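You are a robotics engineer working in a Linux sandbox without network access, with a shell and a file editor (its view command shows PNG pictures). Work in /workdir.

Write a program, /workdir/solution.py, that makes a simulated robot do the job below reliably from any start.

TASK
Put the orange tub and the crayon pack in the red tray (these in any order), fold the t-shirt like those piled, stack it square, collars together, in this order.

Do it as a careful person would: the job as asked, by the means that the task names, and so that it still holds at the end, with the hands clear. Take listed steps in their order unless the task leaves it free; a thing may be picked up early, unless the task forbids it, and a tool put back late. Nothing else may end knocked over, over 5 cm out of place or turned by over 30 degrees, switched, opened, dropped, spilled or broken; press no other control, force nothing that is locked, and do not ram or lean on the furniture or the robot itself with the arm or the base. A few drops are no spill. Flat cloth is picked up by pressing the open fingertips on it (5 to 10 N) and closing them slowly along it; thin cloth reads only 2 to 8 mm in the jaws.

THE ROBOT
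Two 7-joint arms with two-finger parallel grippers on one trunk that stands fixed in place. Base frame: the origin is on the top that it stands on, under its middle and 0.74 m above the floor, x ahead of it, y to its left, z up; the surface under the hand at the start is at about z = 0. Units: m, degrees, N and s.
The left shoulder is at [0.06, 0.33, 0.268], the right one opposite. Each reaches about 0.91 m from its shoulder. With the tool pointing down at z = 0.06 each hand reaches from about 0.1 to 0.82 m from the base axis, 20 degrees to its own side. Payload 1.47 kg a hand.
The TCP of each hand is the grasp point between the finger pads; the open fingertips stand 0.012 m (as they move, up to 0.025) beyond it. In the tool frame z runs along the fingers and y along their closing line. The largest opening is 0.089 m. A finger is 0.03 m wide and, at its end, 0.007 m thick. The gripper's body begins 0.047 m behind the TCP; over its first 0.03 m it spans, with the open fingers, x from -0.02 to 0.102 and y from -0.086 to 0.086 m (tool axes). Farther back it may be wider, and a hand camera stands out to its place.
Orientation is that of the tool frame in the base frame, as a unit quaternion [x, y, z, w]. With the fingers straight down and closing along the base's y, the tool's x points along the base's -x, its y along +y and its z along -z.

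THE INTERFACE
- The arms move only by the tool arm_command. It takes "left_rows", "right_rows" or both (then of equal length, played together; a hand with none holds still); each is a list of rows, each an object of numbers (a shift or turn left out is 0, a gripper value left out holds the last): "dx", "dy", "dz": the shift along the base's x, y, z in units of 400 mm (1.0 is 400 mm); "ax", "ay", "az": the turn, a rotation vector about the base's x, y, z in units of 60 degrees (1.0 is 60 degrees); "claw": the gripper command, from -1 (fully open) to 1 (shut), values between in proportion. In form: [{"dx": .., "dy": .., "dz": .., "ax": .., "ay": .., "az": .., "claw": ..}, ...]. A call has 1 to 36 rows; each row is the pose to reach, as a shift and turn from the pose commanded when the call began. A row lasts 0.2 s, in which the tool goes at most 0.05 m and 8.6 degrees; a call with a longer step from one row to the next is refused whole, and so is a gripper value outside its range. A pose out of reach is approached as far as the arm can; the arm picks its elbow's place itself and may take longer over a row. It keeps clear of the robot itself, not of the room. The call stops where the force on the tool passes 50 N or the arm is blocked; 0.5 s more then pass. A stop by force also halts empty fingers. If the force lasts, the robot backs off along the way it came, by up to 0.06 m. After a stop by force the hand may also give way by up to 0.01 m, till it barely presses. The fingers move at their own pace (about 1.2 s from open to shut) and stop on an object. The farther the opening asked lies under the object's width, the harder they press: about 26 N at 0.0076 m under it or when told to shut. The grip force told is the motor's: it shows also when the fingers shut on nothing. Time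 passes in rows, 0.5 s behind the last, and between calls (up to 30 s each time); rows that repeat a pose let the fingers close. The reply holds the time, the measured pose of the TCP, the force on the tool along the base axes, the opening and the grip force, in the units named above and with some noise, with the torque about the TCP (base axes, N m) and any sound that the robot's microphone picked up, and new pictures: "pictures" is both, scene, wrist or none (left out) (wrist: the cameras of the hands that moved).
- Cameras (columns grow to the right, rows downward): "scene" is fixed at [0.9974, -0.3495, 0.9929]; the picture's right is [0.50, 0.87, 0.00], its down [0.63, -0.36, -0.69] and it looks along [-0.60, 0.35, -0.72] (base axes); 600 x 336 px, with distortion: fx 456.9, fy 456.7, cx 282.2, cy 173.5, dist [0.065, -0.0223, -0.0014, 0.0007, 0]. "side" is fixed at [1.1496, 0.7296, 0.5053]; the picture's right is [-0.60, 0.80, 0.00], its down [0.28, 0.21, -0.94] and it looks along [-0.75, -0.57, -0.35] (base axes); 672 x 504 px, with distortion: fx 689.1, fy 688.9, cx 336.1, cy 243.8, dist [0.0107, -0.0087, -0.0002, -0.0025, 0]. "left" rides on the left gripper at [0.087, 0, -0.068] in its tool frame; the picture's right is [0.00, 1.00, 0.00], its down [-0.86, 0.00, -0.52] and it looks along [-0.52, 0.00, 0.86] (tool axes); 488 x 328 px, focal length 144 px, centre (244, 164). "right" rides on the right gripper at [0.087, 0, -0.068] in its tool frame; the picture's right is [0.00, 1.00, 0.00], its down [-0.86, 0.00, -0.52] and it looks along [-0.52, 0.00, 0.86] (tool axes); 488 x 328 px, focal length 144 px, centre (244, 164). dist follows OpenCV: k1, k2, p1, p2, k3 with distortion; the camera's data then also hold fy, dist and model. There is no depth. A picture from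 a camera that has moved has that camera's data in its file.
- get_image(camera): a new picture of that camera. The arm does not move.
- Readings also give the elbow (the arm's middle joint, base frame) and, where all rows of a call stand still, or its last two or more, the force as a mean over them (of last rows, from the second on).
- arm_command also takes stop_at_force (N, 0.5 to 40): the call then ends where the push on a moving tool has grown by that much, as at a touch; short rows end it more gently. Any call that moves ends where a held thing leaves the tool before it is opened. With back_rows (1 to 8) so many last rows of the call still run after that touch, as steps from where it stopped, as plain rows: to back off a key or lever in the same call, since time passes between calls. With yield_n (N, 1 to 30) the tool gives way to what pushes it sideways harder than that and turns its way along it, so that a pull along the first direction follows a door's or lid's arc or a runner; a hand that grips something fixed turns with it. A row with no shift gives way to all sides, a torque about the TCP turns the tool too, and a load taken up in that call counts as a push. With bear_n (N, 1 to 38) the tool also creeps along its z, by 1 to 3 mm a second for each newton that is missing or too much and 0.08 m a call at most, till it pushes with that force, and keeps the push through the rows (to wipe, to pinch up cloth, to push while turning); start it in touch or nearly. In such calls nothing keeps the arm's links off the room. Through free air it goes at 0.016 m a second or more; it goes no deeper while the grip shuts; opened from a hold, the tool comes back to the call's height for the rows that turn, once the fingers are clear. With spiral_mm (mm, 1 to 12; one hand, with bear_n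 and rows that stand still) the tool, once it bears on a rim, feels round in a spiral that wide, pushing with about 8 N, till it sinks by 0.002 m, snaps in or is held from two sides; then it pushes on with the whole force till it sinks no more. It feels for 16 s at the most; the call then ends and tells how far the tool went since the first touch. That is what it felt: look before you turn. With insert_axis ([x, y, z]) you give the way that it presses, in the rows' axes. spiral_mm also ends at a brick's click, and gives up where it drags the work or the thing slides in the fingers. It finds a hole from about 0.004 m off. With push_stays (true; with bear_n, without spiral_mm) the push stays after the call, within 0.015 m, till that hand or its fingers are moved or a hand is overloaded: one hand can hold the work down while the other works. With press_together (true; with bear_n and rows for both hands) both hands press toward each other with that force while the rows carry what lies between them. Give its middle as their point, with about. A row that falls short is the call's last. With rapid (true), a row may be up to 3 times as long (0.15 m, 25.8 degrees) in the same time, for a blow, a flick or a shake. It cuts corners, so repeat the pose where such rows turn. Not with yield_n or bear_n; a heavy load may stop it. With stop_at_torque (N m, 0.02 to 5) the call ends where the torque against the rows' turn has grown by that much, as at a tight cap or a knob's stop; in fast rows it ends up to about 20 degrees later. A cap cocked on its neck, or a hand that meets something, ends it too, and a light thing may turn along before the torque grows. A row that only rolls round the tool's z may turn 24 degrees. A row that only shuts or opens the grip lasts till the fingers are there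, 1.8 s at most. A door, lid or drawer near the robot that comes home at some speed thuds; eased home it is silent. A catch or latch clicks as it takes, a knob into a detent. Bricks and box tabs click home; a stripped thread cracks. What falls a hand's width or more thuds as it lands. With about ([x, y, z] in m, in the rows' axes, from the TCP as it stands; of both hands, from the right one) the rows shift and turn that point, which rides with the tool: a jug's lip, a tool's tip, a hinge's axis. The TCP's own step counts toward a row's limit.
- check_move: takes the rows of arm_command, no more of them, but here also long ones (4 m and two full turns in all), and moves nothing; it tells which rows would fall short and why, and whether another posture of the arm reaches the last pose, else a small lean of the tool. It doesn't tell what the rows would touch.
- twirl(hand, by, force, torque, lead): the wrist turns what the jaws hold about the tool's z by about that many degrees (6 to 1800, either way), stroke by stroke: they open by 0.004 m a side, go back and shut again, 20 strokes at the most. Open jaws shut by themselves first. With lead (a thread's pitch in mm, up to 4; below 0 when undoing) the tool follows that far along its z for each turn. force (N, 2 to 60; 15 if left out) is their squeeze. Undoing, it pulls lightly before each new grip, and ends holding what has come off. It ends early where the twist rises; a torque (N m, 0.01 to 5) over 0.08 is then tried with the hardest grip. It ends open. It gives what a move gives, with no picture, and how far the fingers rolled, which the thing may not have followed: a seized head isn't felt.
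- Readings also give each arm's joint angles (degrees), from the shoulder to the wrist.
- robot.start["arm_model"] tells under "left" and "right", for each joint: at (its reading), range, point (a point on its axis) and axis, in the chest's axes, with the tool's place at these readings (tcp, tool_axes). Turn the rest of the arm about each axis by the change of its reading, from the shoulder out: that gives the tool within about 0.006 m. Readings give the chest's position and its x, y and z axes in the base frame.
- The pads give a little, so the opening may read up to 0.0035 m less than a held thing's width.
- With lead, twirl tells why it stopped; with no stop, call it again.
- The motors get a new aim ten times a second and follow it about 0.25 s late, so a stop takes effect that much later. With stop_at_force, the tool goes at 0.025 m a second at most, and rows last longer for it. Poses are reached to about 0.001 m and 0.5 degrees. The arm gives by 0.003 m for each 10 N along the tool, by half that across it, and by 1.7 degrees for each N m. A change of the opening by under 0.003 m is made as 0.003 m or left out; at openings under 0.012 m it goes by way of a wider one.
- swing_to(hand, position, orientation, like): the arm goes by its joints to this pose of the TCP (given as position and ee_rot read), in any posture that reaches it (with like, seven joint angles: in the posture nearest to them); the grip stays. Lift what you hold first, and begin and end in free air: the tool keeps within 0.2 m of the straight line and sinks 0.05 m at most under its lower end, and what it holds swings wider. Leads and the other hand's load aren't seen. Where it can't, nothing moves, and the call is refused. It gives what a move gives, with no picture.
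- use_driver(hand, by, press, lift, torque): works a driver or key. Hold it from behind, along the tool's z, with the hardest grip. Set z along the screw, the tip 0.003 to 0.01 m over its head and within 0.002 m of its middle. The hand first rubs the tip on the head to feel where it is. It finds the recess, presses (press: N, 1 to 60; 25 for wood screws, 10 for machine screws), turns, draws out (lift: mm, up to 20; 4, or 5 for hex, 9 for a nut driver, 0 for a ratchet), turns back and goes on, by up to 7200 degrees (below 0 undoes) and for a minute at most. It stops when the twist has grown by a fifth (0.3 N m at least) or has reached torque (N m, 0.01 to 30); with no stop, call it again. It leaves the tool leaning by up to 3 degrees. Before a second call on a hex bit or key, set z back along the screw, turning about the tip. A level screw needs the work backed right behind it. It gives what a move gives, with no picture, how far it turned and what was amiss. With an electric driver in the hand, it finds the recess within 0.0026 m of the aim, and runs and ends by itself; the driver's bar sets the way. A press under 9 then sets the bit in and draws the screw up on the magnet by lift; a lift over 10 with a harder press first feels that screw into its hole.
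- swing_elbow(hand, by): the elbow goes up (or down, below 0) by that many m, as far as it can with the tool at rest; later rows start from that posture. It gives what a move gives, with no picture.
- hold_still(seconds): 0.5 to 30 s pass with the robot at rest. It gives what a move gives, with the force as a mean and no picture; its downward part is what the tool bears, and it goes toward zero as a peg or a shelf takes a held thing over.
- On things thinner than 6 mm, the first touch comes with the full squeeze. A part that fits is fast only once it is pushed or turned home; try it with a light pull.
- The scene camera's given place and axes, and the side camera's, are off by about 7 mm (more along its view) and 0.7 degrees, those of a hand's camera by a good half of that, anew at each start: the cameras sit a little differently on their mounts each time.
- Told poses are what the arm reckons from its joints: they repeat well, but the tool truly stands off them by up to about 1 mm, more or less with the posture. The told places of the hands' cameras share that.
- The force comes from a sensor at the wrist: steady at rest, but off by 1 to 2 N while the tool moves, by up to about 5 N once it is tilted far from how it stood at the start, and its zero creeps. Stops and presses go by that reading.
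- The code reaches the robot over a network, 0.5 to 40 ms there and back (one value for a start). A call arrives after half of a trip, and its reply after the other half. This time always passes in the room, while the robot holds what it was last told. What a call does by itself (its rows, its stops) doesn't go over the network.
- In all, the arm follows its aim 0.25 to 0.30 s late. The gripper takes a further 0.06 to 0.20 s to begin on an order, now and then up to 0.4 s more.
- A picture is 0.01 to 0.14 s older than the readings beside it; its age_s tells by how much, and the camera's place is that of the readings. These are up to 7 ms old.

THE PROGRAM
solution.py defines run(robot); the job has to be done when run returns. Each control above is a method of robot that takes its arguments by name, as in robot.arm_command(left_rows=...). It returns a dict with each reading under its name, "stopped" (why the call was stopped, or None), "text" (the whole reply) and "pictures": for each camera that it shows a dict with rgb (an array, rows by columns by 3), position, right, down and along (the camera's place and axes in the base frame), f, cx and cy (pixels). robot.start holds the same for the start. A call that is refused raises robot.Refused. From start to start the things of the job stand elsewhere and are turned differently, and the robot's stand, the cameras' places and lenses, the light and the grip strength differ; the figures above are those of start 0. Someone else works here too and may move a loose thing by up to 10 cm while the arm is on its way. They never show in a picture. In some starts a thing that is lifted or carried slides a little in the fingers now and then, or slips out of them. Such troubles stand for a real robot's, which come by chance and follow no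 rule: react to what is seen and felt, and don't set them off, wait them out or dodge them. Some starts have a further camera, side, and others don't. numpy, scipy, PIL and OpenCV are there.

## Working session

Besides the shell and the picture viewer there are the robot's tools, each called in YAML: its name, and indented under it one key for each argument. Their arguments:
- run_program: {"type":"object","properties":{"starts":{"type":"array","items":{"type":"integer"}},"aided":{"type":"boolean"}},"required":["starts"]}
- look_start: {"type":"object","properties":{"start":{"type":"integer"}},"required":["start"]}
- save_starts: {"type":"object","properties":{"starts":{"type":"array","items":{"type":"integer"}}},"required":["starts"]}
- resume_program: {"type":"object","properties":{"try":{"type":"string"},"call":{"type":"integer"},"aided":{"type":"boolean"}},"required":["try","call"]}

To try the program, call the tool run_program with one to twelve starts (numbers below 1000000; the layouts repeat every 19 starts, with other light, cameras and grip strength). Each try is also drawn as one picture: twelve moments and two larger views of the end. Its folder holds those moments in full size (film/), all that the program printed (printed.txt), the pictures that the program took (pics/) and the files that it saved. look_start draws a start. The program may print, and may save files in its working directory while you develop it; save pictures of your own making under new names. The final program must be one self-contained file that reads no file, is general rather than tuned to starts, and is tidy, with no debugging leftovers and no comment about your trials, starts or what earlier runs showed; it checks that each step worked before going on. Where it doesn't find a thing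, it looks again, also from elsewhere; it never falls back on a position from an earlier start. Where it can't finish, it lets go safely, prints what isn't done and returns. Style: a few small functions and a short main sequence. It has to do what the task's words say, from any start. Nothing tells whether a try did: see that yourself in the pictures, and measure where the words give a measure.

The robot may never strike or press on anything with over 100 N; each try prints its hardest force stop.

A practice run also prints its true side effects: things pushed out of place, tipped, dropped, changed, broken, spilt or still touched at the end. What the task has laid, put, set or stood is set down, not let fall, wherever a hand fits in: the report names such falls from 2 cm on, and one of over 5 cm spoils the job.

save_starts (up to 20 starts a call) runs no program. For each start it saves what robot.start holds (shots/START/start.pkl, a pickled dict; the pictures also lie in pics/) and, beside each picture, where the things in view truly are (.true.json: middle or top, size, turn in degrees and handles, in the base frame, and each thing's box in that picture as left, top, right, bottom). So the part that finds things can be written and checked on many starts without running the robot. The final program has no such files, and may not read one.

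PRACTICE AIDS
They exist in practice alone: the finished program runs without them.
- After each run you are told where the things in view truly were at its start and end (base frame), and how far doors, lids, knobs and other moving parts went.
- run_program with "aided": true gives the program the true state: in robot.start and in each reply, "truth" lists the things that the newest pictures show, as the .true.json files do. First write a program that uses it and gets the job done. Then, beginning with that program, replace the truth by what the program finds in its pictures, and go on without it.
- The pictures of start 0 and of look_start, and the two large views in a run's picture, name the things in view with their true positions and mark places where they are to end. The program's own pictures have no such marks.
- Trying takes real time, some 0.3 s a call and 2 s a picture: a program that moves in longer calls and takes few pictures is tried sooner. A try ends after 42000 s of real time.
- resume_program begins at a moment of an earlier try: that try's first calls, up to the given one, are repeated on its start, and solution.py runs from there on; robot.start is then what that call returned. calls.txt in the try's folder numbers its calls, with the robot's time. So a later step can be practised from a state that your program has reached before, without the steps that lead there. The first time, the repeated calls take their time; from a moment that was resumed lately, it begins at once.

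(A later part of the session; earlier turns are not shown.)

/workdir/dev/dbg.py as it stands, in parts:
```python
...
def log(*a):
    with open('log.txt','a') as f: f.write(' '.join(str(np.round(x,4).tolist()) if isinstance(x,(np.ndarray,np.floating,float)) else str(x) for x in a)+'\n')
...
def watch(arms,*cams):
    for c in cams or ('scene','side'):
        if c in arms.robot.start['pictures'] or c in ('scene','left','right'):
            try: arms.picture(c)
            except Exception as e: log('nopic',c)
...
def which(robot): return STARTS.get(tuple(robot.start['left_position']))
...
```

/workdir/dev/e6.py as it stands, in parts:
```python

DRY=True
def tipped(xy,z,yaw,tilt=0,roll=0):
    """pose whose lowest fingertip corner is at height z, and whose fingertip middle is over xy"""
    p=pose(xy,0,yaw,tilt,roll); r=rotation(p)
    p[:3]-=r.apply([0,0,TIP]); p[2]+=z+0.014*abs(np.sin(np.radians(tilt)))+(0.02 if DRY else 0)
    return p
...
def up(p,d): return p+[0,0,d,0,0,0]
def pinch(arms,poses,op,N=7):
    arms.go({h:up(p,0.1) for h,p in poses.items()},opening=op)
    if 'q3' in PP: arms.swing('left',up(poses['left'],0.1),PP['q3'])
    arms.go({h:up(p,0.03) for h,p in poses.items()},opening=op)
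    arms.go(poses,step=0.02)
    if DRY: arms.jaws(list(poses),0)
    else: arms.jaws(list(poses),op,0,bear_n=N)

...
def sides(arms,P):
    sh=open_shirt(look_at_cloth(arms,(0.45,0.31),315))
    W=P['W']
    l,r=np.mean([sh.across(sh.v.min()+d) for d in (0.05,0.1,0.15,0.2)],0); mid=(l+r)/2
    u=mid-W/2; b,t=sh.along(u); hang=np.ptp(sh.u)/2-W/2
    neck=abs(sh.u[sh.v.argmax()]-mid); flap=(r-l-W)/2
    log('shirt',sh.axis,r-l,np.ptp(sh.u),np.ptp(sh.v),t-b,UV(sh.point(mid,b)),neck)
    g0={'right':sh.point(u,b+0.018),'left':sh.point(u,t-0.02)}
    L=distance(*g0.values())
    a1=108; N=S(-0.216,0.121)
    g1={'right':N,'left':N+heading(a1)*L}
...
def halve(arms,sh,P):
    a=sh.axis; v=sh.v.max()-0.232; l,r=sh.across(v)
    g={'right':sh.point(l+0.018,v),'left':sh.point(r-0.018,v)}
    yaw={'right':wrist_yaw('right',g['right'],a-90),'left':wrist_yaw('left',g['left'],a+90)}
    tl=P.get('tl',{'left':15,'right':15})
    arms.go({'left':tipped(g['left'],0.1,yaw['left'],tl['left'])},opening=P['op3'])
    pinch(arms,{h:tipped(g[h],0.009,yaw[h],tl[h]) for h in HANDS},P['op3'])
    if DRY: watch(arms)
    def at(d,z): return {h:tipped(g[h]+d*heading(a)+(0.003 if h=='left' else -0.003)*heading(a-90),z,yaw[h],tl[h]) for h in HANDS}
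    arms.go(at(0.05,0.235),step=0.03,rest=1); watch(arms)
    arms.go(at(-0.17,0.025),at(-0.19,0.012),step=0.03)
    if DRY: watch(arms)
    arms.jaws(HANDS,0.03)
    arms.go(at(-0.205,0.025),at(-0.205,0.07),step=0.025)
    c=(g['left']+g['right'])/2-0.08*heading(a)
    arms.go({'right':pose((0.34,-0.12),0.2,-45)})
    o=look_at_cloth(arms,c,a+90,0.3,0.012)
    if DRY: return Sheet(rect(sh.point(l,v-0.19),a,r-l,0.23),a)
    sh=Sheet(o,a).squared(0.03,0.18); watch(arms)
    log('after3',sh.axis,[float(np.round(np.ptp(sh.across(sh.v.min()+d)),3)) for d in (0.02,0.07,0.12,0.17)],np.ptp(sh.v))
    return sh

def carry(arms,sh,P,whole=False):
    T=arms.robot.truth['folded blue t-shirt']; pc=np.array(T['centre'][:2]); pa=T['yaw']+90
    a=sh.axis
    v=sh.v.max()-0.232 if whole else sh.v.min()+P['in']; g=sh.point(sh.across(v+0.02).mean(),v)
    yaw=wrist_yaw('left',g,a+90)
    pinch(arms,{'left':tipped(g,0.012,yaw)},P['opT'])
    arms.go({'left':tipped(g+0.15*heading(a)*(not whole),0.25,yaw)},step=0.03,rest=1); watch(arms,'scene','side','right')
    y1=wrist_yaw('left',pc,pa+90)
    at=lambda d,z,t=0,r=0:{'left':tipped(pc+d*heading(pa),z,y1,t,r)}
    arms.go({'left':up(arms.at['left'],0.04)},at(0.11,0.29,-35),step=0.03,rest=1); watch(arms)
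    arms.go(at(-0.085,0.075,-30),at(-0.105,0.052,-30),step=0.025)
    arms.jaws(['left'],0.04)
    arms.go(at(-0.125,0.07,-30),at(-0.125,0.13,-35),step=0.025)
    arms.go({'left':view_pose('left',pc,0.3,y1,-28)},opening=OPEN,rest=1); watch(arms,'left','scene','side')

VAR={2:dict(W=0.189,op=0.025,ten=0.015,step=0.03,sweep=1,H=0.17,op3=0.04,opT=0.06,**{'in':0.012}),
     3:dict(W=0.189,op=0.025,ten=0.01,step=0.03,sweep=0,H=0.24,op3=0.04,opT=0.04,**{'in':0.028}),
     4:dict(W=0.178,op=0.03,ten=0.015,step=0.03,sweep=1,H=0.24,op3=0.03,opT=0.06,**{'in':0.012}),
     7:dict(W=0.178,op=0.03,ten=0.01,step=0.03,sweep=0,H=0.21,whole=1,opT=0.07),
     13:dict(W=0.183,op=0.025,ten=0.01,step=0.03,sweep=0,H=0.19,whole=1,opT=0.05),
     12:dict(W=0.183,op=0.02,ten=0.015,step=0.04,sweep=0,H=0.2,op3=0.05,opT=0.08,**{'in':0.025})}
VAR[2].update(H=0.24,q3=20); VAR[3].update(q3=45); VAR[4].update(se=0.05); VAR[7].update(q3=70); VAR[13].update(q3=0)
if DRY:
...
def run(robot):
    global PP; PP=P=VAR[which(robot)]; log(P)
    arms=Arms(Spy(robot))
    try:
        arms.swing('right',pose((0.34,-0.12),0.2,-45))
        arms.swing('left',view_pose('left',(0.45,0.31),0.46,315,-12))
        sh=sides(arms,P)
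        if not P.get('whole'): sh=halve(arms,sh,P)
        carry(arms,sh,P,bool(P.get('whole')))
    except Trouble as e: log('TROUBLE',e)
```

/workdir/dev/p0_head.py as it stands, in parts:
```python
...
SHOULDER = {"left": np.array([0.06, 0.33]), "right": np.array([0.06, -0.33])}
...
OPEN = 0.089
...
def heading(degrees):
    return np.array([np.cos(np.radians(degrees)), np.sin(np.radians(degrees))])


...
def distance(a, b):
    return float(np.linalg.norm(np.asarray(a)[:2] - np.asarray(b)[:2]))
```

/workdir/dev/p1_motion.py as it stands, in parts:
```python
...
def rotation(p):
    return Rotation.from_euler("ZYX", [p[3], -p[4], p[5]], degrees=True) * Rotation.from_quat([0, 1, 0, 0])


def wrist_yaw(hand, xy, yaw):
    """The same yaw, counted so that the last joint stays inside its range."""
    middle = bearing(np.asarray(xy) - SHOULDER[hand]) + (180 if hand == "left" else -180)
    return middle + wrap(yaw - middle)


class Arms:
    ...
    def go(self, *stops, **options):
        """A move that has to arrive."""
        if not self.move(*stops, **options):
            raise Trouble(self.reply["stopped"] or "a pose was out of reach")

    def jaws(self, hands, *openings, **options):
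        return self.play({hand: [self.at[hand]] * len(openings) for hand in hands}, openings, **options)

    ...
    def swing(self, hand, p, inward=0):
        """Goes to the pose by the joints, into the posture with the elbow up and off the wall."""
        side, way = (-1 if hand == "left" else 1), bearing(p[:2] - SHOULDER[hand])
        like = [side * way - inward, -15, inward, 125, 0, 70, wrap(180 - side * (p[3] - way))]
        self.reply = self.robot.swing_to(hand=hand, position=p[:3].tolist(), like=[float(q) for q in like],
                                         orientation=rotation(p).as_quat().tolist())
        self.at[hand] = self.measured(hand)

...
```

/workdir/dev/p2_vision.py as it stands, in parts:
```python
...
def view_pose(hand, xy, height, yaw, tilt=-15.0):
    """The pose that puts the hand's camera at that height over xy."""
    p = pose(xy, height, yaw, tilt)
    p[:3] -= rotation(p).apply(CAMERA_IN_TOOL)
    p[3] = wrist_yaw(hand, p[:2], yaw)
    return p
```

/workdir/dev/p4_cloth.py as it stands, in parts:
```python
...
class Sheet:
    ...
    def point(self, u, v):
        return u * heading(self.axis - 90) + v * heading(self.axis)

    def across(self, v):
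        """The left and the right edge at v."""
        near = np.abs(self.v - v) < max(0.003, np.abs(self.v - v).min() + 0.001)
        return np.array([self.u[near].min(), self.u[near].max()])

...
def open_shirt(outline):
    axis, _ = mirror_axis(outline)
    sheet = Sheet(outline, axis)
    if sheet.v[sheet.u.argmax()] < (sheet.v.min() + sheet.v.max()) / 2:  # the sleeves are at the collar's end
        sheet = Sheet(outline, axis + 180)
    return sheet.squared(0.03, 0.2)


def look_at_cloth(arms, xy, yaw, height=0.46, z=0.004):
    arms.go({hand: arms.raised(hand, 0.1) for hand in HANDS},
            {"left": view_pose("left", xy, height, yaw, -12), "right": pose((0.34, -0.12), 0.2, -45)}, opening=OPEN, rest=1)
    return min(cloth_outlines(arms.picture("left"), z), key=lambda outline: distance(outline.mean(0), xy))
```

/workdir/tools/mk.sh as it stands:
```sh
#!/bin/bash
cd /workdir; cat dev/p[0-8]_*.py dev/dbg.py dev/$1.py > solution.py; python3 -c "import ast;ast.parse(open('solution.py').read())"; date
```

```bash
cd /workdir; for d in runs/009*; do echo == $d; grep -E 'eL|TROUBLE' $d/log.txt | sed -E 's/^\[([0-9]+)\].* L uv(\[[^]]*\]) z([0-9.]{4}).*eL(\[[^]]*\]) q\[([-0-9]+), ([-0-9]+), ([-0-9]+).*\]/\1 \2 \3 e\4 \5,\6,\7/; s/, /,/g' | cut -c1-110 | paste - - -; done
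```

```text
== runs/009_start13
2 [-0.013,0.15] 0.37 e[-0.24,0.45] 41,3,-29 	3 [-0.012,0.15] 0.37 e[-0.24,0.45] 40,4,-29 	5 [-0.063,0.27] 0.26 e[-0.26,0.55] 40,-16,-24 
6 [-0.113,0.388] 0.15 e[-0.26,0.61] 39,-27,-26 	7 [-0.112,0.389] 0.15 e[-0.37,0.54] -16,-28,28 	8 [-0.113,0.39] 0.08 e[-0.32,0.5] -19,-16,31 
9 [-0.112,0.39] 0.05 e[-0.29,0.49] -21,-9,32 	10 [-0.112,0.39] 0.05 e[-0.29,0.49] -21,-9,32 	11 [-0.036,0.388] 0.12 e[-0.35,0.52] -23,-23,20 
12 [0.057,0.383] 0.18 e[-0.32,0.52] -25,-18,6 	13 [0.128,0.38] 0.23 e[-0.27,0.51] -25,-8,-1 	15 [0.061,0.415] 0.15 e[-0.31,0.53] -26,-18,-2 
16 [0.001,0.446] 0.08 e[-0.29,0.52] -27,-14,-4 	17 [-0.027,0.462] 0.05 e[-0.27,0.51] -28,-9,-5 	18 [-0.026,0.461] 0.05 e[-0.27,0.51] -28,-8,-5 
19 [-0.027,0.461] 0.10 e[-0.31,0.53] -28,-18,-5 	20 [-0.033,0.372] 0.19 e[-0.36,0.54] -21,-27,6 	21 [-0.042,0.251] 0.31 e[-0.34,0.52] -17,-21,20 
22 [-0.046,0.191] 0.37 e[-0.3,0.5] -16,-11,27 	24 [0.036,0.284] 0.26 e[-0.31,0.51] -21,-17,14 	25 [0.12,0.379] 0.14 e[-0.24,0.5] -28,-3,2 
26 [0.12,0.378] 0.14 e[-0.24,0.5] -28,-3,2 	27 [0.12,0.378] 0.07 e[-0.2,0.49] -28,4,1 	28 [0.12,0.378] 0.04 e[-0.18,0.48] -27,8,1 
29 [0.12,0.378] 0.04 e[-0.18,0.48] -27,9,1 	30 [0.068,0.408] 0.12 e[-0.27,0.51] -28,-9,0 	31 [-0.003,0.447] 0.19 e[-0.35,0.53] -30,-25,-1 
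32 [-0.021,0.457] 0.21 e[-0.37,0.54] -30,-29,-2 	34 [0.048,0.42] 0.12 e[-0.31,0.52] -29,-17,0 	35 [0.116,0.386] 0.05 e[-0.19,0.48] -28,7,0 
36 [0.116,0.386] 0.05 e[-0.19,0.48] -28,7,0 	37 [0.115,0.386] 0.10 e[-0.23,0.5] -27,0,0 	38 [0.062,0.321] 0.19 e[-0.29,0.51] -21,-13,8 
39 [-0.01,0.234] 0.31 e[-0.32,0.51] -15,-17,19 	40 [-0.046,0.191] 0.37 e[-0.3,0.5] -13,-12,25 	42 [-0.045,0.212] 0.30 e[-0.33,0.53] -9,-21,18 
43 [-0.045,0.234] 0.22 e[-0.33,0.55] -3,-23,9 	44 [-0.045,0.256] 0.15 e[-0.31,0.54] 1,-19,1 	45 [-0.045,0.254] 0.15 e[-0.31,0.54] 1,-19,2 
46 [-0.045,0.255] 0.08 e[-0.27,0.51] 0,-9,2 	47 [-0.045,0.256] 0.05 e[-0.25,0.49] 0,-3,2 	48 [-0.045,0.255] 0.05 e[-0.25,0.49] 0,-3,2 
49 [-0.045,0.256] 0.17 e[-0.31,0.55] 0,-20,2 	50 [-0.045,0.256] 0.29 e[-0.33,0.57] 0,-26,2 	51 [-0.045,0.256] 0.29 e[-0.33,0.57] 0,-26,2 
55 [0.014,0.251] 0.33 e[-0.32,0.55] -2,-21,0 	56 [0.131,0.241] 0.33 e[-0.27,0.51] -6,-10,-1 	57 [0.248,0.232] 0.33 e[-0.21,0.47] -9,4,-3 
58 [0.335,0.225] 0.33 e[-0.16,0.43] -9,17,-6 	61 [0.341,0.159] 0.26 e[-0.13,0.4] -5,28,-6 	62 [0.348,0.094] 0.19 e[-0.09,0.35] -2,43,-6 
63 [0.354,0.03] 0.12 e[-0.07,0.31] 0,63,-5 	64 [0.355,0.011] 0.10 e[-0.06,0.3] 0,76,-6 	65 [0.355,0.011] 0.10 e[-0.06,0.3] 0,76,-6 
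66 [0.355,0.011] 0.10 e[-0.06,0.3] 0,76,-6 	TROUBLE a pose was out of reach	
== runs/009_start2
2 [-0.013,0.15] 0.37 e[-0.24,0.45] 29,3,-17 	3 [-0.013,0.15] 0.37 e[-0.24,0.45] 29,3,-17 	5 [-0.075,0.262] 0.26 e[-0.27,0.54] 29,-15,-13 
6 [-0.137,0.375] 0.15 e[-0.29,0.6] 29,-26,-12 	7 [-0.137,0.374] 0.15 e[-0.43,0.51] -32,-37,47 	8 [-0.136,0.377] 0.08 e[-0.38,0.48] -37,-26,56 
9 [-0.137,0.377] 0.05 e[-0.35,0.47] -43,-18,62 	10 [-0.137,0.377] 0.05 e[-0.35,0.47] -43,-18,62 	11 [-0.074,0.374] 0.12 e[-0.39,0.49] -39,-30,44 
12 [0.026,0.37] 0.19 e[-0.35,0.48] -44,-23,31 	13 [0.126,0.366] 0.25 e[-0.28,0.49] -47,-9,23 	14 [0.176,0.363] 0.28 e[-0.23,0.49] -48,-1,21 
16 [0.104,0.399] 0.20 e[-0.29,0.49] -48,-13,18 	17 [0.036,0.434] 0.12 e[-0.31,0.5] -47,-16,16 	18 [-0.024,0.466] 0.05 e[-0.27,0.5] -49,-9,15 
19 [-0.024,0.466] 0.05 e[-0.27,0.5] -49,-9,15 	20 [-0.041,0.475] 0.08 e[-0.3,0.5] -49,-16,13 	21 [-0.04,0.475] 0.10 e[-0.32,0.5] -49,-18,13 
22 [-0.041,0.381] 0.19 e[-0.38,0.5] -42,-30,23 	23 [-0.044,0.255] 0.31 e[-0.37,0.49] -39,-27,36 	24 [-0.045,0.192] 0.37 e[-0.33,0.47] -44,-18,49 
26 [0.041,0.284] 0.26 e[-0.33,0.48] -45,-19,34 	27 [0.127,0.378] 0.14 e[-0.24,0.49] -52,-3,25 	28 [0.126,0.378] 0.14 e[-0.24,0.5] -29,-2,2 
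29 [0.127,0.377] 0.07 e[-0.2,0.49] -28,5,2 	30 [0.127,0.377] 0.04 e[-0.18,0.48] -28,10,2 	31 [0.127,0.377] 0.04 e[-0.18,0.48] -28,10,2 
32 [0.075,0.407] 0.12 e[-0.27,0.51] -29,-8,1 	33 [0.005,0.449] 0.19 e[-0.35,0.53] -31,-25,-1 	34 [-0.013,0.459] 0.21 e[-0.37,0.54] -31,-29,-1 
36 [0.056,0.422] 0.12 e[-0.3,0.52] -30,-15,0 	37 [0.123,0.387] 0.05 e[-0.18,0.48] -29,8,1 	38 [0.123,0.387] 0.05 e[-0.18,0.48] -29,8,1 
39 [0.141,0.378] 0.08 e[-0.19,0.49] -28,6,1 	40 [0.142,0.378] 0.10 e[-0.2,0.49] -28,4,1 	41 [0.079,0.316] 0.19 e[-0.28,0.5] -21,-10,7 
42 [-0.003,0.232] 0.31 e[-0.31,0.51] -15,-15,18 	43 [-0.045,0.19] 0.37 e[-0.3,0.5] -12,-11,24 	45 [-0.019,0.198] 0.29 e[-0.31,0.52] -10,-15,15 
46 [0.006,0.207] 0.22 e[-0.27,0.5] -8,-7,8 	47 [0.032,0.216] 0.14 e[-0.2,0.45] -9,8,6 	48 [0.032,0.216] 0.15 e[-0.2,0.45] -9,7,6 
49 [0.032,0.216] 0.15 e[-0.2,0.45] -9,7,6 	50 [0.032,0.216] 0.15 e[-0.2,0.45] -9,7,6 	51 [0.032,0.216] 0.15 e[-0.21,0.45] -9,7,6 
52 [0.031,0.216] 0.08 e[-0.18,0.43] -2,14,0 	53 [0.032,0.216] 0.05 e[-0.17,0.42] -2,17,0 	54 [0.031,0.216] 0.05 e[-0.17,0.42] -2,17,0 
57 [0.043,0.238] 0.16 e[-0.21,0.46] -4,5,-1 	58 [0.056,0.259] 0.28 e[-0.19,0.53] -93,15,92 	59 [0.056,0.259] 0.28 e[-0.18,0.53] -92,15,91 
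62 [0.021,0.189] 0.20 e[-0.15,0.51] -68,21,76 	63 [-0.016,0.117] 0.12 e[-0.09,0.47] -46,33,64 	64 [-0.053,0.046] 0.05 e[-0.06,0.41] -28,45,54 
67 [-0.053,0.045] 0.05 e[-0.06,0.41] -28,45,54 	68 [-0.059,0.032] 0.11 e[-0.08,0.41] -28,42,58 	72 [-0.109,0.142] 0.17 e[-0.17,0.54] -88,23,113 
73 [-0.142,0.215] 0.21 e[-0.16,0.66] -107,46,140 	75 [-0.123,0.095] 0.15 e[-0.23,0.47] -60,6,86 	76 [-0.123,0.095] 0.15 e[-0.26,0.46] 1,0,23 
77 [-0.123,0.095] 0.08 e[-0.23,0.43] 2,8,22 	78 [-0.123,0.095] 0.05 e[-0.21,0.41] 3,12,21 	79 [-0.123,0.095] 0.05 e[-0.21,0.41] 3,12,21 
80 [-0.097,0.149] 0.15 e[-0.28,0.49] -1,-7,19 	81 [-0.069,0.202] 0.24 e[-0.32,0.54] -3,-20,13 	82 [-0.056,0.229] 0.29 e[-0.34,0.55] -4,-24,9 
86 [0.002,0.232] 0.33 e[-0.32,0.54] -7,-20,7 	87 [0.117,0.24] 0.33 e[-0.28,0.51] -12,-11,3 	88 [0.23,0.246] 0.33 e[-0.23,0.49] -15,0,0 
89 [0.344,0.254] 0.33 e[-0.16,0.46] -17,14,-3 	90 [0.344,0.254] 0.33 e[-0.16,0.46] -17,14,-3 	93 [0.338,0.189] 0.26 e[-0.14,0.43] -11,22,-3 
94 [0.331,0.125] 0.19 e[-0.11,0.39] -5,33,-4 	95 [0.323,0.06] 0.12 e[-0.09,0.35] -2,46,-3 	96 [0.321,0.04] 0.09 e[-0.08,0.33] -1,50,-3 
97 [0.321,0.04] 0.09 e[-0.08,0.33] -1,50,-3 	98 [0.317,0.021] 0.15 e[-0.1,0.33] 1,47,-5 	99 [0.316,0.021] 0.17 e[-0.11,0.33] 2,45,-6 
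100 [0.301,0.149] 0.19 e[-0.13,0.41] -8,26,-2 		
== runs/009_start3
2 [-0.013,0.15] 0.37 e[-0.24,0.45] 39,4,-27 	3 [-0.013,0.15] 0.37 e[-0.24,0.45] 39,3,-27 	5 [-0.066,0.277] 0.26 e[-0.25,0.55] 42,-17,-26 
6 [-0.118,0.405] 0.15 e[-0.27,0.62] 38,-29,-24 	7 [-0.119,0.403] 0.15 e[-0.43,0.51] -31,-38,44 	8 [-0.118,0.404] 0.08 e[-0.38,0.48] -38,-25,53 
9 [-0.119,0.405] 0.05 e[-0.34,0.47] -43,-17,58 	10 [-0.119,0.405] 0.05 e[-0.34,0.47] -43,-17,58 	11 [-0.06,0.396] 0.12 e[-0.39,0.49] -39,-29,42 
12 [0.034,0.382] 0.19 e[-0.35,0.49] -44,-23,29 	13 [0.128,0.367] 0.25 e[-0.27,0.49] -46,-9,22 	14 [0.175,0.359] 0.28 e[-0.23,0.49] -46,0,20 
16 [0.103,0.396] 0.20 e[-0.29,0.49] -46,-13,17 	17 [0.036,0.431] 0.12 e[-0.31,0.5] -46,-16,15 	18 [-0.026,0.463] 0.05 e[-0.27,0.5] -47,-9,14 
19 [-0.026,0.463] 0.05 e[-0.27,0.5] -47,-9,14 	20 [-0.026,0.463] 0.10 e[-0.32,0.49] -49,-19,16 	21 [-0.032,0.372] 0.19 e[-0.38,0.5] -41,-30,24 
22 [-0.041,0.252] 0.31 e[-0.37,0.49] -40,-26,37 	23 [-0.045,0.191] 0.37 e[-0.33,0.47] -42,-17,48 	25 [0.041,0.284] 0.26 e[-0.33,0.48] -43,-19,33 
26 [0.127,0.377] 0.15 e[-0.24,0.49] -50,-2,23 	27 [0.127,0.377] 0.14 e[-0.24,0.49] -50,-2,24 	28 [0.126,0.378] 0.07 e[-0.2,0.5] -49,5,22 
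29 [0.126,0.378] 0.04 e[-0.17,0.5] -48,10,21 	30 [0.126,0.378] 0.04 e[-0.17,0.5] -48,10,21 	31 [0.074,0.407] 0.12 e[-0.27,0.49] -49,-9,21 
32 [0.003,0.446] 0.19 e[-0.36,0.48] -51,-27,17 	33 [-0.015,0.457] 0.21 e[-0.38,0.48] -51,-30,16 	35 [0.054,0.42] 0.12 e[-0.31,0.49] -50,-17,21 
36 [0.122,0.386] 0.05 e[-0.18,0.5] -51,9,23 	37 [0.122,0.386] 0.05 e[-0.18,0.5] -51,8,23 	38 [0.121,0.386] 0.10 e[-0.22,0.5] -51,0,23 
39 [0.066,0.321] 0.19 e[-0.31,0.48] -47,-15,32 	40 [-0.008,0.235] 0.31 e[-0.35,0.48] -41,-22,40 	41 [-0.046,0.191] 0.37 e[-0.33,0.48] -40,-17,47 
43 [-0.02,0.199] 0.29 e[-0.34,0.49] -33,-19,35 	44 [0.006,0.208] 0.22 e[-0.28,0.49] -30,-8,29 	45 [0.031,0.216] 0.14 e[-0.19,0.46] -29,9,27 
46 [0.032,0.217] 0.15 e[-0.19,0.46] -29,8,27 	47 [0.032,0.217] 0.15 e[-0.19,0.46] -29,8,27 	48 [0.031,0.217] 0.15 e[-0.2,0.46] -29,8,27 
49 [0.031,0.216] 0.15 e[-0.2,0.46] -29,8,27 	50 [0.031,0.216] 0.08 e[-0.16,0.45] -28,15,26 	51 [0.032,0.216] 0.05 e[-0.15,0.45] -27,19,25 
52 [0.032,0.216] 0.05 e[-0.15,0.45] -27,19,25 	55 [0.045,0.238] 0.17 e[-0.2,0.47] -30,6,24 	56 [0.057,0.26] 0.28 e[-0.23,0.48] -31,0,22 
57 [0.057,0.259] 0.28 e[-0.23,0.48] -31,0,22 	60 [0.021,0.187] 0.20 e[-0.2,0.46] -25,7,26 	61 [-0.015,0.118] 0.13 e[-0.16,0.43] -20,19,32 
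62 [-0.052,0.046] 0.06 e[-0.12,0.37] -9,33,30 	65 [-0.052,0.047] 0.06 e[-0.12,0.37] -10,33,30 	66 [-0.059,0.032] 0.11 e[-0.14,0.38] -9,30,31 
70 [-0.108,0.141] 0.17 e[-0.3,0.49] -14,-11,34 	71 [-0.142,0.214] 0.21 e[-0.42,0.59] -7,-41,30 	73 [-0.116,0.11] 0.15 e[-0.27,0.47] -17,-2,40 
74 [-0.116,0.11] 0.15 e[-0.27,0.47] -17,-2,40 	75 [-0.117,0.109] 0.08 e[-0.22,0.44] -16,7,39 	76 [-0.116,0.108] 0.05 e[-0.2,0.43] -14,13,37 
77 [-0.116,0.108] 0.05 e[-0.2,0.43] -14,13,37 	78 [-0.089,0.162] 0.15 e[-0.3,0.49] -19,-10,36 	79 [-0.062,0.216] 0.24 e[-0.36,0.52] -22,-24,27 
80 [-0.048,0.242] 0.29 e[-0.37,0.53] -22,-27,22 	84 [0.01,0.245] 0.33 e[-0.34,0.52] -25,-22,19 	85 [0.124,0.251] 0.33 e[-0.29,0.5] -28,-11,16 
86 [0.238,0.257] 0.33 e[-0.22,0.49] -31,1,13 	87 [0.352,0.264] 0.33 e[-0.15,0.47] -32,16,10 	88 [0.408,0.266] 0.33 e[-0.11,0.47] -34,25,12 
91 [0.387,0.206] 0.26 e[-0.1,0.45] -27,28,9 	92 [0.364,0.145] 0.19 e[-0.09,0.41] -18,35,5 	93 [0.34,0.083] 0.12 e[-0.08,0.37] -10,44,1 
[94] t=116.7 1s L uv[0.334,0.065] z0.1 F[0.4,0.0,-0.5] op0.0 g22.6 eL[-0.07,0.36] q[-8,47,0,80,-19,24,31] 	95 [0.334,0.065] 0.09 e[-0.07,0.36] -8,47,0 	96 [0.325,0.047] 0.15 e[-0.09,0.36] -5,42,-1 
97 [0.324,0.047] 0.17 e[-0.1,0.36] -4,40,-1 	98 [0.34,0.175] 0.19 e[-0.1,0.43] -21,29,7 	
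== runs/009_start4
2 [-0.013,0.151] 0.37 e[-0.24,0.45] 41,3,-30 	3 [-0.013,0.151] 0.37 e[-0.24,0.45] 41,3,-30 	5 [-0.067,0.278] 0.26 e[-0.25,0.55] 41,-17,-25 
6 [-0.121,0.407] 0.15 e[-0.26,0.62] 38,-29,-25 	7 [-0.121,0.407] 0.08 e[-0.25,0.56] 38,-17,-28 	8 [-0.12,0.407] 0.05 e[-0.25,0.52] 38,-10,-29 
9 [-0.12,0.407] 0.05 e[-0.25,0.52] 38,-10,-29 	10 [-0.061,0.397] 0.12 e[-0.26,0.6] 34,-25,-33 	11 [0.033,0.381] 0.18 e[-0.26,0.61] 34,-26,-42 
12 [0.127,0.366] 0.25 e[-0.23,0.58] 42,-18,-58 	13 [0.175,0.358] 0.28 e[-0.22,0.51] 51,-3,-75 	16 [0.103,0.394] 0.20 e[-0.24,0.62] 36,-25,-58 
17 [0.035,0.43] 0.12 e[-0.27,0.65] 29,-30,-59 	18 [-0.026,0.463] 0.05 e[-0.25,0.62] 32,-24,-70 	19 [-0.026,0.462] 0.05 e[-0.25,0.62] 32,-23,-70 
20 [-0.042,0.471] 0.08 e[-0.27,0.65] 26,-31,-63 	21 [-0.043,0.471] 0.10 e[-0.28,0.64] 22,-30,-57 stopped in row 1 (left hand): the arm was blocked (forearm on 	TROUBLE stopped in row 1 (left hand): the arm was blocked (forearm on something outside); the commanded pose i
== runs/009_start7
2 [-0.012,0.15] 0.37 e[-0.24,0.45] 39,3,-28 	3 [-0.013,0.151] 0.37 e[-0.24,0.45] 39,3,-28 	5 [-0.063,0.279] 0.26 e[-0.25,0.55] 42,-17,-26 
6 [-0.113,0.409] 0.15 e[-0.26,0.62] 38,-29,-25 	7 [-0.112,0.409] 0.15 e[-0.48,0.45] -50,-52,60 	8 [-0.113,0.409] 0.08 e[-0.45,0.43] -55,-43,73 
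9 [-0.113,0.408] 0.05 e[-0.43,0.41] -62,-39,82 	10 [-0.113,0.408] 0.05 e[-0.43,0.41] -62,-39,82 	11 [-0.035,0.399] 0.13 e[-0.43,0.42] -60,-41,57 
12 [0.057,0.387] 0.19 e[-0.36,0.43] -69,-28,47 	13 [0.149,0.374] 0.25 e[-0.26,0.48] -73,-8,43 	14 [0.149,0.374] 0.25 e[-0.26,0.48] -73,-8,43 
16 [0.074,0.412] 0.17 e[-0.32,0.45] -70,-21,39 	17 [0.005,0.449] 0.08 e[-0.31,0.46] -70,-17,39 	18 [-0.025,0.465] 0.05 e[-0.28,0.47] -72,-12,40 
19 [-0.025,0.465] 0.05 e[-0.28,0.47] -72,-12,40 	20 [-0.025,0.465] 0.10 e[-0.33,0.45] -71,-23,37 	21 [-0.033,0.373] 0.19 e[-0.41,0.43] -61,-38,41 
22 [-0.042,0.252] 0.31 e[-0.41,0.43] -62,-38,50 	23 [-0.046,0.191] 0.37 e[-0.39,0.41] -67,-33,60 	25 [0.036,0.286] 0.26 e[-0.37,0.43] -67,-30,51 
26 [0.117,0.384] 0.14 e[-0.26,0.47] -81,-8,53 	27 [0.118,0.384] 0.14 e[-0.26,0.47] -81,-8,53 	28 [0.118,0.385] 0.07 e[-0.2,0.52] -81,6,53 
29 [0.118,0.384] 0.04 e[-0.17,0.53] -77,13,48 	30 [0.118,0.384] 0.04 e[-0.17,0.53] -77,13,48 	31 [0.064,0.414] 0.12 e[-0.29,0.45] -79,-15,49 
32 [-0.009,0.455] 0.19 e[-0.37,0.42] -75,-33,37 	33 [-0.027,0.466] 0.21 e[-0.38,0.42] -75,-35,34 	35 [0.029,0.436] 0.14 e[-0.35,0.42] -75,-29,43 
36 [0.084,0.407] 0.08 e[-0.24,0.48] -86,-5,57 	37 [0.113,0.393] 0.05 e[-0.18,0.53] -83,11,54 	38 [0.113,0.393] 0.05 e[-0.18,0.53] -83,11,54 
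39 [0.112,0.393] 0.10 e[-0.23,0.49] -88,-1,60 	40 [0.059,0.325] 0.19 e[-0.35,0.42] -76,-27,57 	41 [-0.011,0.236] 0.31 e[-0.4,0.41] -69,-37,56 
42 [-0.047,0.19] 0.37 e[-0.39,0.4] -70,-35,61 	44 [-0.047,0.212] 0.30 e[-0.42,0.44] -55,-37,51 	45 [-0.047,0.235] 0.23 e[-0.41,0.47] -44,-34,45 
46 [-0.048,0.257] 0.15 e[-0.37,0.49] -38,-25,40 	47 [-0.047,0.256] 0.15 e[-0.37,0.48] -39,-26,42 	48 [-0.047,0.256] 0.08 e[-0.32,0.47] -45,-14,50 
49 [-0.046,0.256] 0.05 e[-0.28,0.47] -49,-7,54 	50 [-0.047,0.256] 0.05 e[-0.28,0.47] -49,-7,54 	51 [-0.047,0.257] 0.17 e[-0.38,0.48] -41,-28,41 
52 [-0.047,0.257] 0.29 e[-0.4,0.49] -41,-33,34 	53 [-0.047,0.256] 0.29 e[-0.4,0.49] -41,-33,34 	57 [0.01,0.253] 0.33 e[-0.37,0.48] -44,-27,33 
58 [0.123,0.245] 0.33 e[-0.31,0.47] -53,-14,39 	59 [0.235,0.237] 0.33 e[-0.21,0.49] -55,2,43 	60 [0.348,0.23] 0.33 e[-0.12,0.48] -47,22,38 
61 [0.348,0.229] 0.33 e[-0.12,0.49] -47,22,38 	64 [0.348,0.164] 0.26 e[-0.09,0.45] -36,32,34 	65 [0.349,0.099] 0.19 e[-0.06,0.41] -26,45,29 
66 [0.35,0.035] 0.12 e[-0.04,0.36] -16,61,28 	67 [0.35,0.015] 0.10 e[-0.04,0.34] -12,68,27 	68 [0.35,0.015] 0.10 e[-0.04,0.34] -12,68,27 
69 [0.349,-0.006] 0.15 e[-0.07,0.31] -1,67,5 	70 [0.348,-0.005] 0.17 e[-0.07,0.31] -1,63,4 	71 [0.318,0.12] 0.19 e[-0.1,0.4] -13,34,7 
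```

```bash
cd /workdir; python3 - <<'E'
s=open('dev/e6.py').read()
s=s.replace('DRY=True','DRY=False')
s=s.replace('''    arms.go({h:up(p,0.1) for h,p in poses.items()},opening=op)
    if 'q3' in PP: arms.swing('left',up(poses['left'],0.1),PP['q3'])
''','''    arms.swing('left',up(poses['left'],0.1),15)
''')
s=s.replace("    arms.go({'left':tipped(g['left'],0.1,yaw['left'],tl['left'])},opening=P['op3'])\n","")
a=s.index('def carry'); b=s.index('VAR={')
s=s[:a]+'''def carry(arms,sh,P,whole=False):
    T=arms.robot.truth['folded blue t-shirt']; pc=np.array(T['centre'][:2]); pa=T['yaw']+90
    a=sh.axis; t0=P['t0']
    v=sh.v.max()-0.232 if whole else sh.v.min()+P['in']; g=sh.point(sh.across(v+0.02).mean(),v)
    yaw=wrist_yaw('left',g,a+90)
    pinch(arms,{'left':tipped(g,0.012,yaw,t0)},P['opT'])
    arms.go({'left':tipped(g+0.12*heading(a)*(not whole),0.25,yaw,t0)},step=0.03,rest=1); watch(arms,'scene','side','right')
    y1=wrist_yaw('left',pc,pa+90)
    def at(d,z,t=-28):
        xy=pc+d*heading(pa)
        def rr(ro): p=tipped(xy,z,y1,t,ro); return distance(p[:3]-rotation(p).apply([0,0,0.25]),SHOULDER['left'])
        return {'left':tipped(xy,z,y1,t,next((ro for ro in range(0,45) if rr(ro)<0.69),45))}
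    arms.go({'left':up(arms.at['left'],0.04)},at(0.11,0.29),step=0.03,rest=1); watch(arms)
    arms.go(at(-0.085,0.075),at(-0.105,0.052),step=0.025); watch(arms)
    arms.jaws(['left'],0.04)
    arms.go(at(-0.12,0.07),at(-0.12,0.13),step=0.025)
    arms.go({'left':view_pose('left',pc-0.05*heading(T['yaw']),0.3,y1,-32)},opening=OPEN,rest=1); watch(arms,'left','scene','side')

'''+s[b:]
s=s.replace("VAR[2].update(H=0.24,q3=20); VAR[3].update(q3=45); VAR[4].update(se=0.05); VAR[7].update(q3=70); VAR[13].update(q3=0)","for k,t in {2:0,3:-25,4:-25,7:-25,12:0,13:0}.items(): VAR[k]['t0']=t")
s=s.replace("arms.swing('left',view_pose('left',(0.45,0.31),0.46,315,-12))","arms.swing('left',view_pose('left',(0.45,0.31),0.46,315,-12),15)")
s=s.replace("    T=arms.robot.truth['folded blue t-shirt']; pc=np.array(T['centre'][:2]); pa=T['yaw']+90\n    a=sh.axis; t0","    T=arms.robot.truth.get('folded blue t-shirt') or PILE[which(arms.robot)]; pc=np.array(T['centre'][:2]); pa=T['yaw']+90\n    a=sh.axis; t0")
s=s.replace("VAR={","PILE={2:dict(centre=[0.759,0.508],yaw=38)}\nVAR={",1)
s=s.replace("    sh=open_shirt(look_at_cloth(arms,(0.45,0.31),315))\n","    sh=open_shirt(look_at_cloth(arms,(0.45,0.31),315)); log(list(arms.robot.truth))\n")
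s=s.replace("        arms.swing('left',view_pose('left',(0.45,0.31)","        arms.swing('left',view_pose('left',(0.66,0.5),0.33,215,-30),15); watch(arms,'left')\n        arms.swing('left',view_pose('left',(0.45,0.31)")
open('dev/e6.py','w').write(s)
E
tools/mk.sh e6
```

```text
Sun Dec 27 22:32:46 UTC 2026
```

run_program:
  starts: [2,3,4,7,12,13]
  aided: true

```text
start 2: the program ran to its end; ended at 104 s after 63 calls; force stops 0; side effects: none; picture: runs/010_start2/film.png
truly, at the start (base frame, m): orange tub middle [0.344, -0.029, 0.021], turned 140.0 degrees; odds tray top [0.156, 0.085, 0.004], turned 135.0 degrees; crayon pack middle [0.134, -0.064, 0.011], turned -87.0 degrees; blue t-shirt middle [0.44, 0.292, 0.002], its own corners (two of the hem, then the upper outer ends) [[0.49, 0.011, 0.002], [0.722, 0.249, 0.002], [0.535, 0.553, 0.003], [0.182, 0.192, 0.003]], the middle of its top edge [0.295, 0.434, 0.002], 100% lying open; red tray middle [0.156, 0.085, 0.015], turned 135.0 degrees
truly, at the end (base frame, m): orange tub middle [0.344, -0.029, 0.021], turned 140.0 degrees; odds tray top [0.156, 0.085, 0.004], turned 135.0 degrees; crayon pack middle [0.134, -0.064, 0.011], turned -87.0 degrees; blue t-shirt middle [0.765, 0.514, 0.055], its own corners (two of the hem, then the upper outer ends) [[0.696, 0.569, 0.043], [0.783, 0.539, 0.043], [0.805, 0.605, 0.04], [0.625, 0.502, 0.001]], the middle of its top edge [0.763, 0.622, 0.068], 32% lying open; folded blue t-shirt middle [0.759, 0.508, 0.031], turned 38.0 degrees; red tray middle [0.156, 0.085, 0.015], turned 135.0 degrees

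start 3: the program ran to its end; ended at 109 s after 63 calls; force stops 0; side effects: none; picture: runs/010_start3/film.png
truly, at the start (base frame, m): orange tub middle [0.316, 0.031, 0.021], turned -147.0 degrees; odds tray top [0.156, 0.085, 0.004], turned 135.0 degrees; crayon pack middle [0.261, -0.139, 0.011], turned 136.0 degrees; blue t-shirt middle [0.419, 0.307, 0.002], its own corners (two of the hem, then the upper outer ends) [[0.454, 0.023, 0.002], [0.699, 0.249, 0.002], [0.527, 0.562, 0.002], [0.156, 0.22, 0.003]], the middle of its top edge [0.282, 0.456, 0.002], 100% lying open; folded blue t-shirt middle [0.773, 0.546, 0.031], turned 24.0 degrees; red tray middle [0.156, 0.085, 0.015], turned 135.0 degrees
truly, at the end (base frame, m): orange tub middle [0.316, 0.031, 0.021], turned -147.0 degrees; odds tray top [0.156, 0.085, 0.004], turned 135.0 degrees; crayon pack middle [0.261, -0.139, 0.011], turned 136.0 degrees; blue t-shirt middle [0.773, 0.546, 0.06], its own corners (two of the hem, then the upper outer ends) [[0.714, 0.588, 0.048], [0.772, 0.633, 0.043], [0.825, 0.676, 0.019], [0.724, 0.583, 0.054]], the middle of its top edge [0.684, 0.615, 0.074], 27% lying open; folded blue t-shirt middle [0.773, 0.546, 0.031], turned 24.0 degrees; folded blue t-shirt middle [0.775, 0.556, 0.01], turned 22.0 degrees; red tray middle [0.156, 0.085, 0.015], turned 135.0 degrees

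start 4: the program ran to its end; ended at 101 s after 63 calls; force stops 0; side effects: none; picture: runs/010_start4/film.png
truly, at the start (base frame, m): orange tub middle [0.258, -0.052, 0.021], turned 13.0 degrees; odds tray top [0.156, 0.085, 0.004], turned 135.0 degrees; crayon pack middle [0.137, -0.093, 0.011], turned 145.0 degrees; blue t-shirt middle [0.42, 0.321, 0.002], its own corners (two of the hem, then the upper outer ends) [[0.474, 0.041, 0.002], [0.702, 0.283, 0.002], [0.51, 0.583, 0.003], [0.163, 0.216, 0.003]], the middle of its top edge [0.272, 0.46, 0.002], 100% lying open; red tray middle [0.156, 0.085, 0.015], turned 135.0 degrees
truly, at the end (base frame, m): orange tub middle [0.258, -0.052, 0.021], turned 13.0 degrees; crayon pack middle [0.137, -0.093, 0.011], turned 145.0 degrees; blue t-shirt middle [0.756, 0.547, 0.06], its own corners (two of the hem, then the upper outer ends) [[0.762, 0.536, 0.047], [0.781, 0.64, 0.042], [0.698, 0.646, 0.029], [0.669, 0.515, 0.046]], the middle of its top edge [0.658, 0.61, 0.037], 29% lying open; folded blue t-shirt middle [0.779, 0.535, 0.031], turned 60.0 degrees; red tray middle [0.156, 0.085, 0.015], turned 135.0 degrees

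start 7: the program ran to its end; ended at 63 s after 33 calls; force stops 0; side effects: crew tee is still touched; picture: runs/010_start7/film.png
truly, at the start (base frame, m): orange tub middle [0.294, -0.102, 0.021], turned -87.0 degrees; odds tray top [0.156, 0.085, 0.004], turned 135.0 degrees; crayon pack middle [0.355, -0.007, 0.011], turned 173.0 degrees; blue t-shirt middle [0.428, 0.323, 0.002], its own corners (two of the hem, then the upper outer ends) [[0.471, 0.041, 0.002], [0.709, 0.274, 0.002], [0.528, 0.582, 0.003], [0.167, 0.229, 0.003]], the middle of its top edge [0.286, 0.468, 0.002], 100% lying open; folded blue t-shirt middle [0.787, 0.503, 0.031], turned 45.0 degrees; folded blue t-shirt middle [0.786, 0.517, 0.01], turned 42.0 degrees
truly, at the end (base frame, m): orange tub middle [0.294, -0.102, 0.021], turned -87.0 degrees; odds tray top [0.156, 0.085, 0.004], turned 135.0 degrees; crayon pack middle [0.355, -0.007, 0.011], turned 173.0 degrees; blue t-shirt middle [0.374, 0.31, 0.054], its own corners (two of the hem, then the upper outer ends) [[0.365, 0.237, 0.002], [0.449, 0.171, 0.001], [0.344, 0.353, 0.006], [0.401, 0.377, 0.001]], the middle of its top edge [0.319, 0.405, 0.002], 23% lying open; red tray middle [0.156, 0.085, 0.015], turned 135.0 degrees

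start 12: the program ran to its end; ended at 21 s after 11 calls; force stops 0; side effects: crew tee is still touched; picture: runs/010_start12/film.png
truly, at the start (base frame, m): orange tub middle [0.305, 0.022, 0.021], turned -84.0 degrees; odds tray top [0.156, 0.085, 0.004], turned 135.0 degrees; crayon pack middle [0.261, -0.091, 0.011], turned 120.0 degrees; blue t-shirt middle [0.452, 0.308, 0.002], its own corners (two of the hem, then the upper outer ends) [[0.5, 0.027, 0.002], [0.733, 0.264, 0.002], [0.547, 0.568, 0.003], [0.193, 0.208, 0.003]], the middle of its top edge [0.307, 0.45, 0.002], 100% lying open; red tray middle [0.156, 0.085, 0.015], turned 135.0 degrees
truly, at the end (base frame, m): orange tub middle [0.305, 0.022, 0.021], turned -84.0 degrees; odds tray top [0.156, 0.085, 0.004], turned 135.0 degrees; crayon pack middle [0.261, -0.091, 0.011], turned 120.0 degrees; blue t-shirt middle [0.455, 0.323, 0.008], its own corners (two of the hem, then the upper outer ends) [[0.472, 0.044, 0.002], [0.725, 0.259, 0.002], [0.542, 0.566, 0.002], [0.225, 0.314, 0.001]], the middle of its top edge [0.304, 0.45, 0.003], 91% lying open; red tray middle [0.156, 0.085, 0.015], turned 135.0 degrees

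start 13: the program ran to its end; ended at 70 s after 48 calls; force stops 0; side effects: none; picture: runs/010_start13/film.png
truly, at the start (base frame, m): orange tub middle [0.197, -0.147, 0.021], turned 19.0 degrees; odds tray top [0.156, 0.085, 0.004], turned 135.0 degrees; crayon pack middle [0.304, -0.073, 0.011], turned -173.0 degrees; blue t-shirt middle [0.446, 0.309, 0.002], its own corners (two of the hem, then the upper outer ends) [[0.491, 0.028, 0.002], [0.727, 0.262, 0.002], [0.544, 0.568, 0.003], [0.186, 0.213, 0.003]], the middle of its top edge [0.303, 0.453, 0.002], 100% lying open; folded blue t-shirt middle [0.788, 0.498, 0.031], turned 50.0 degrees; folded blue t-shirt middle [0.781, 0.511, 0.01], turned 47.0 degrees
truly, at the end (base frame, m): orange tub middle [0.197, -0.147, 0.021], turned 19.0 degrees; odds tray top [0.156, 0.085, 0.004], turned 135.0 degrees; crayon pack middle [0.304, -0.073, 0.011], turned -173.0 degrees; blue t-shirt middle [0.394, 0.309, 0.007], its own corners (two of the hem, then the upper outer ends) [[0.436, 0.081, 0.002], [0.5, 0.119, 0.002], [0.311, 0.407, 0.005], [0.392, 0.415, 0.001]], the middle of its top edge [0.32, 0.487, 0.002], 53% lying open; folded blue t-shirt middle [0.788, 0.498, 0.031], turned 50.0 degrees; red tray middle [0.156, 0.085, 0.015], turned 135.0 degrees
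```

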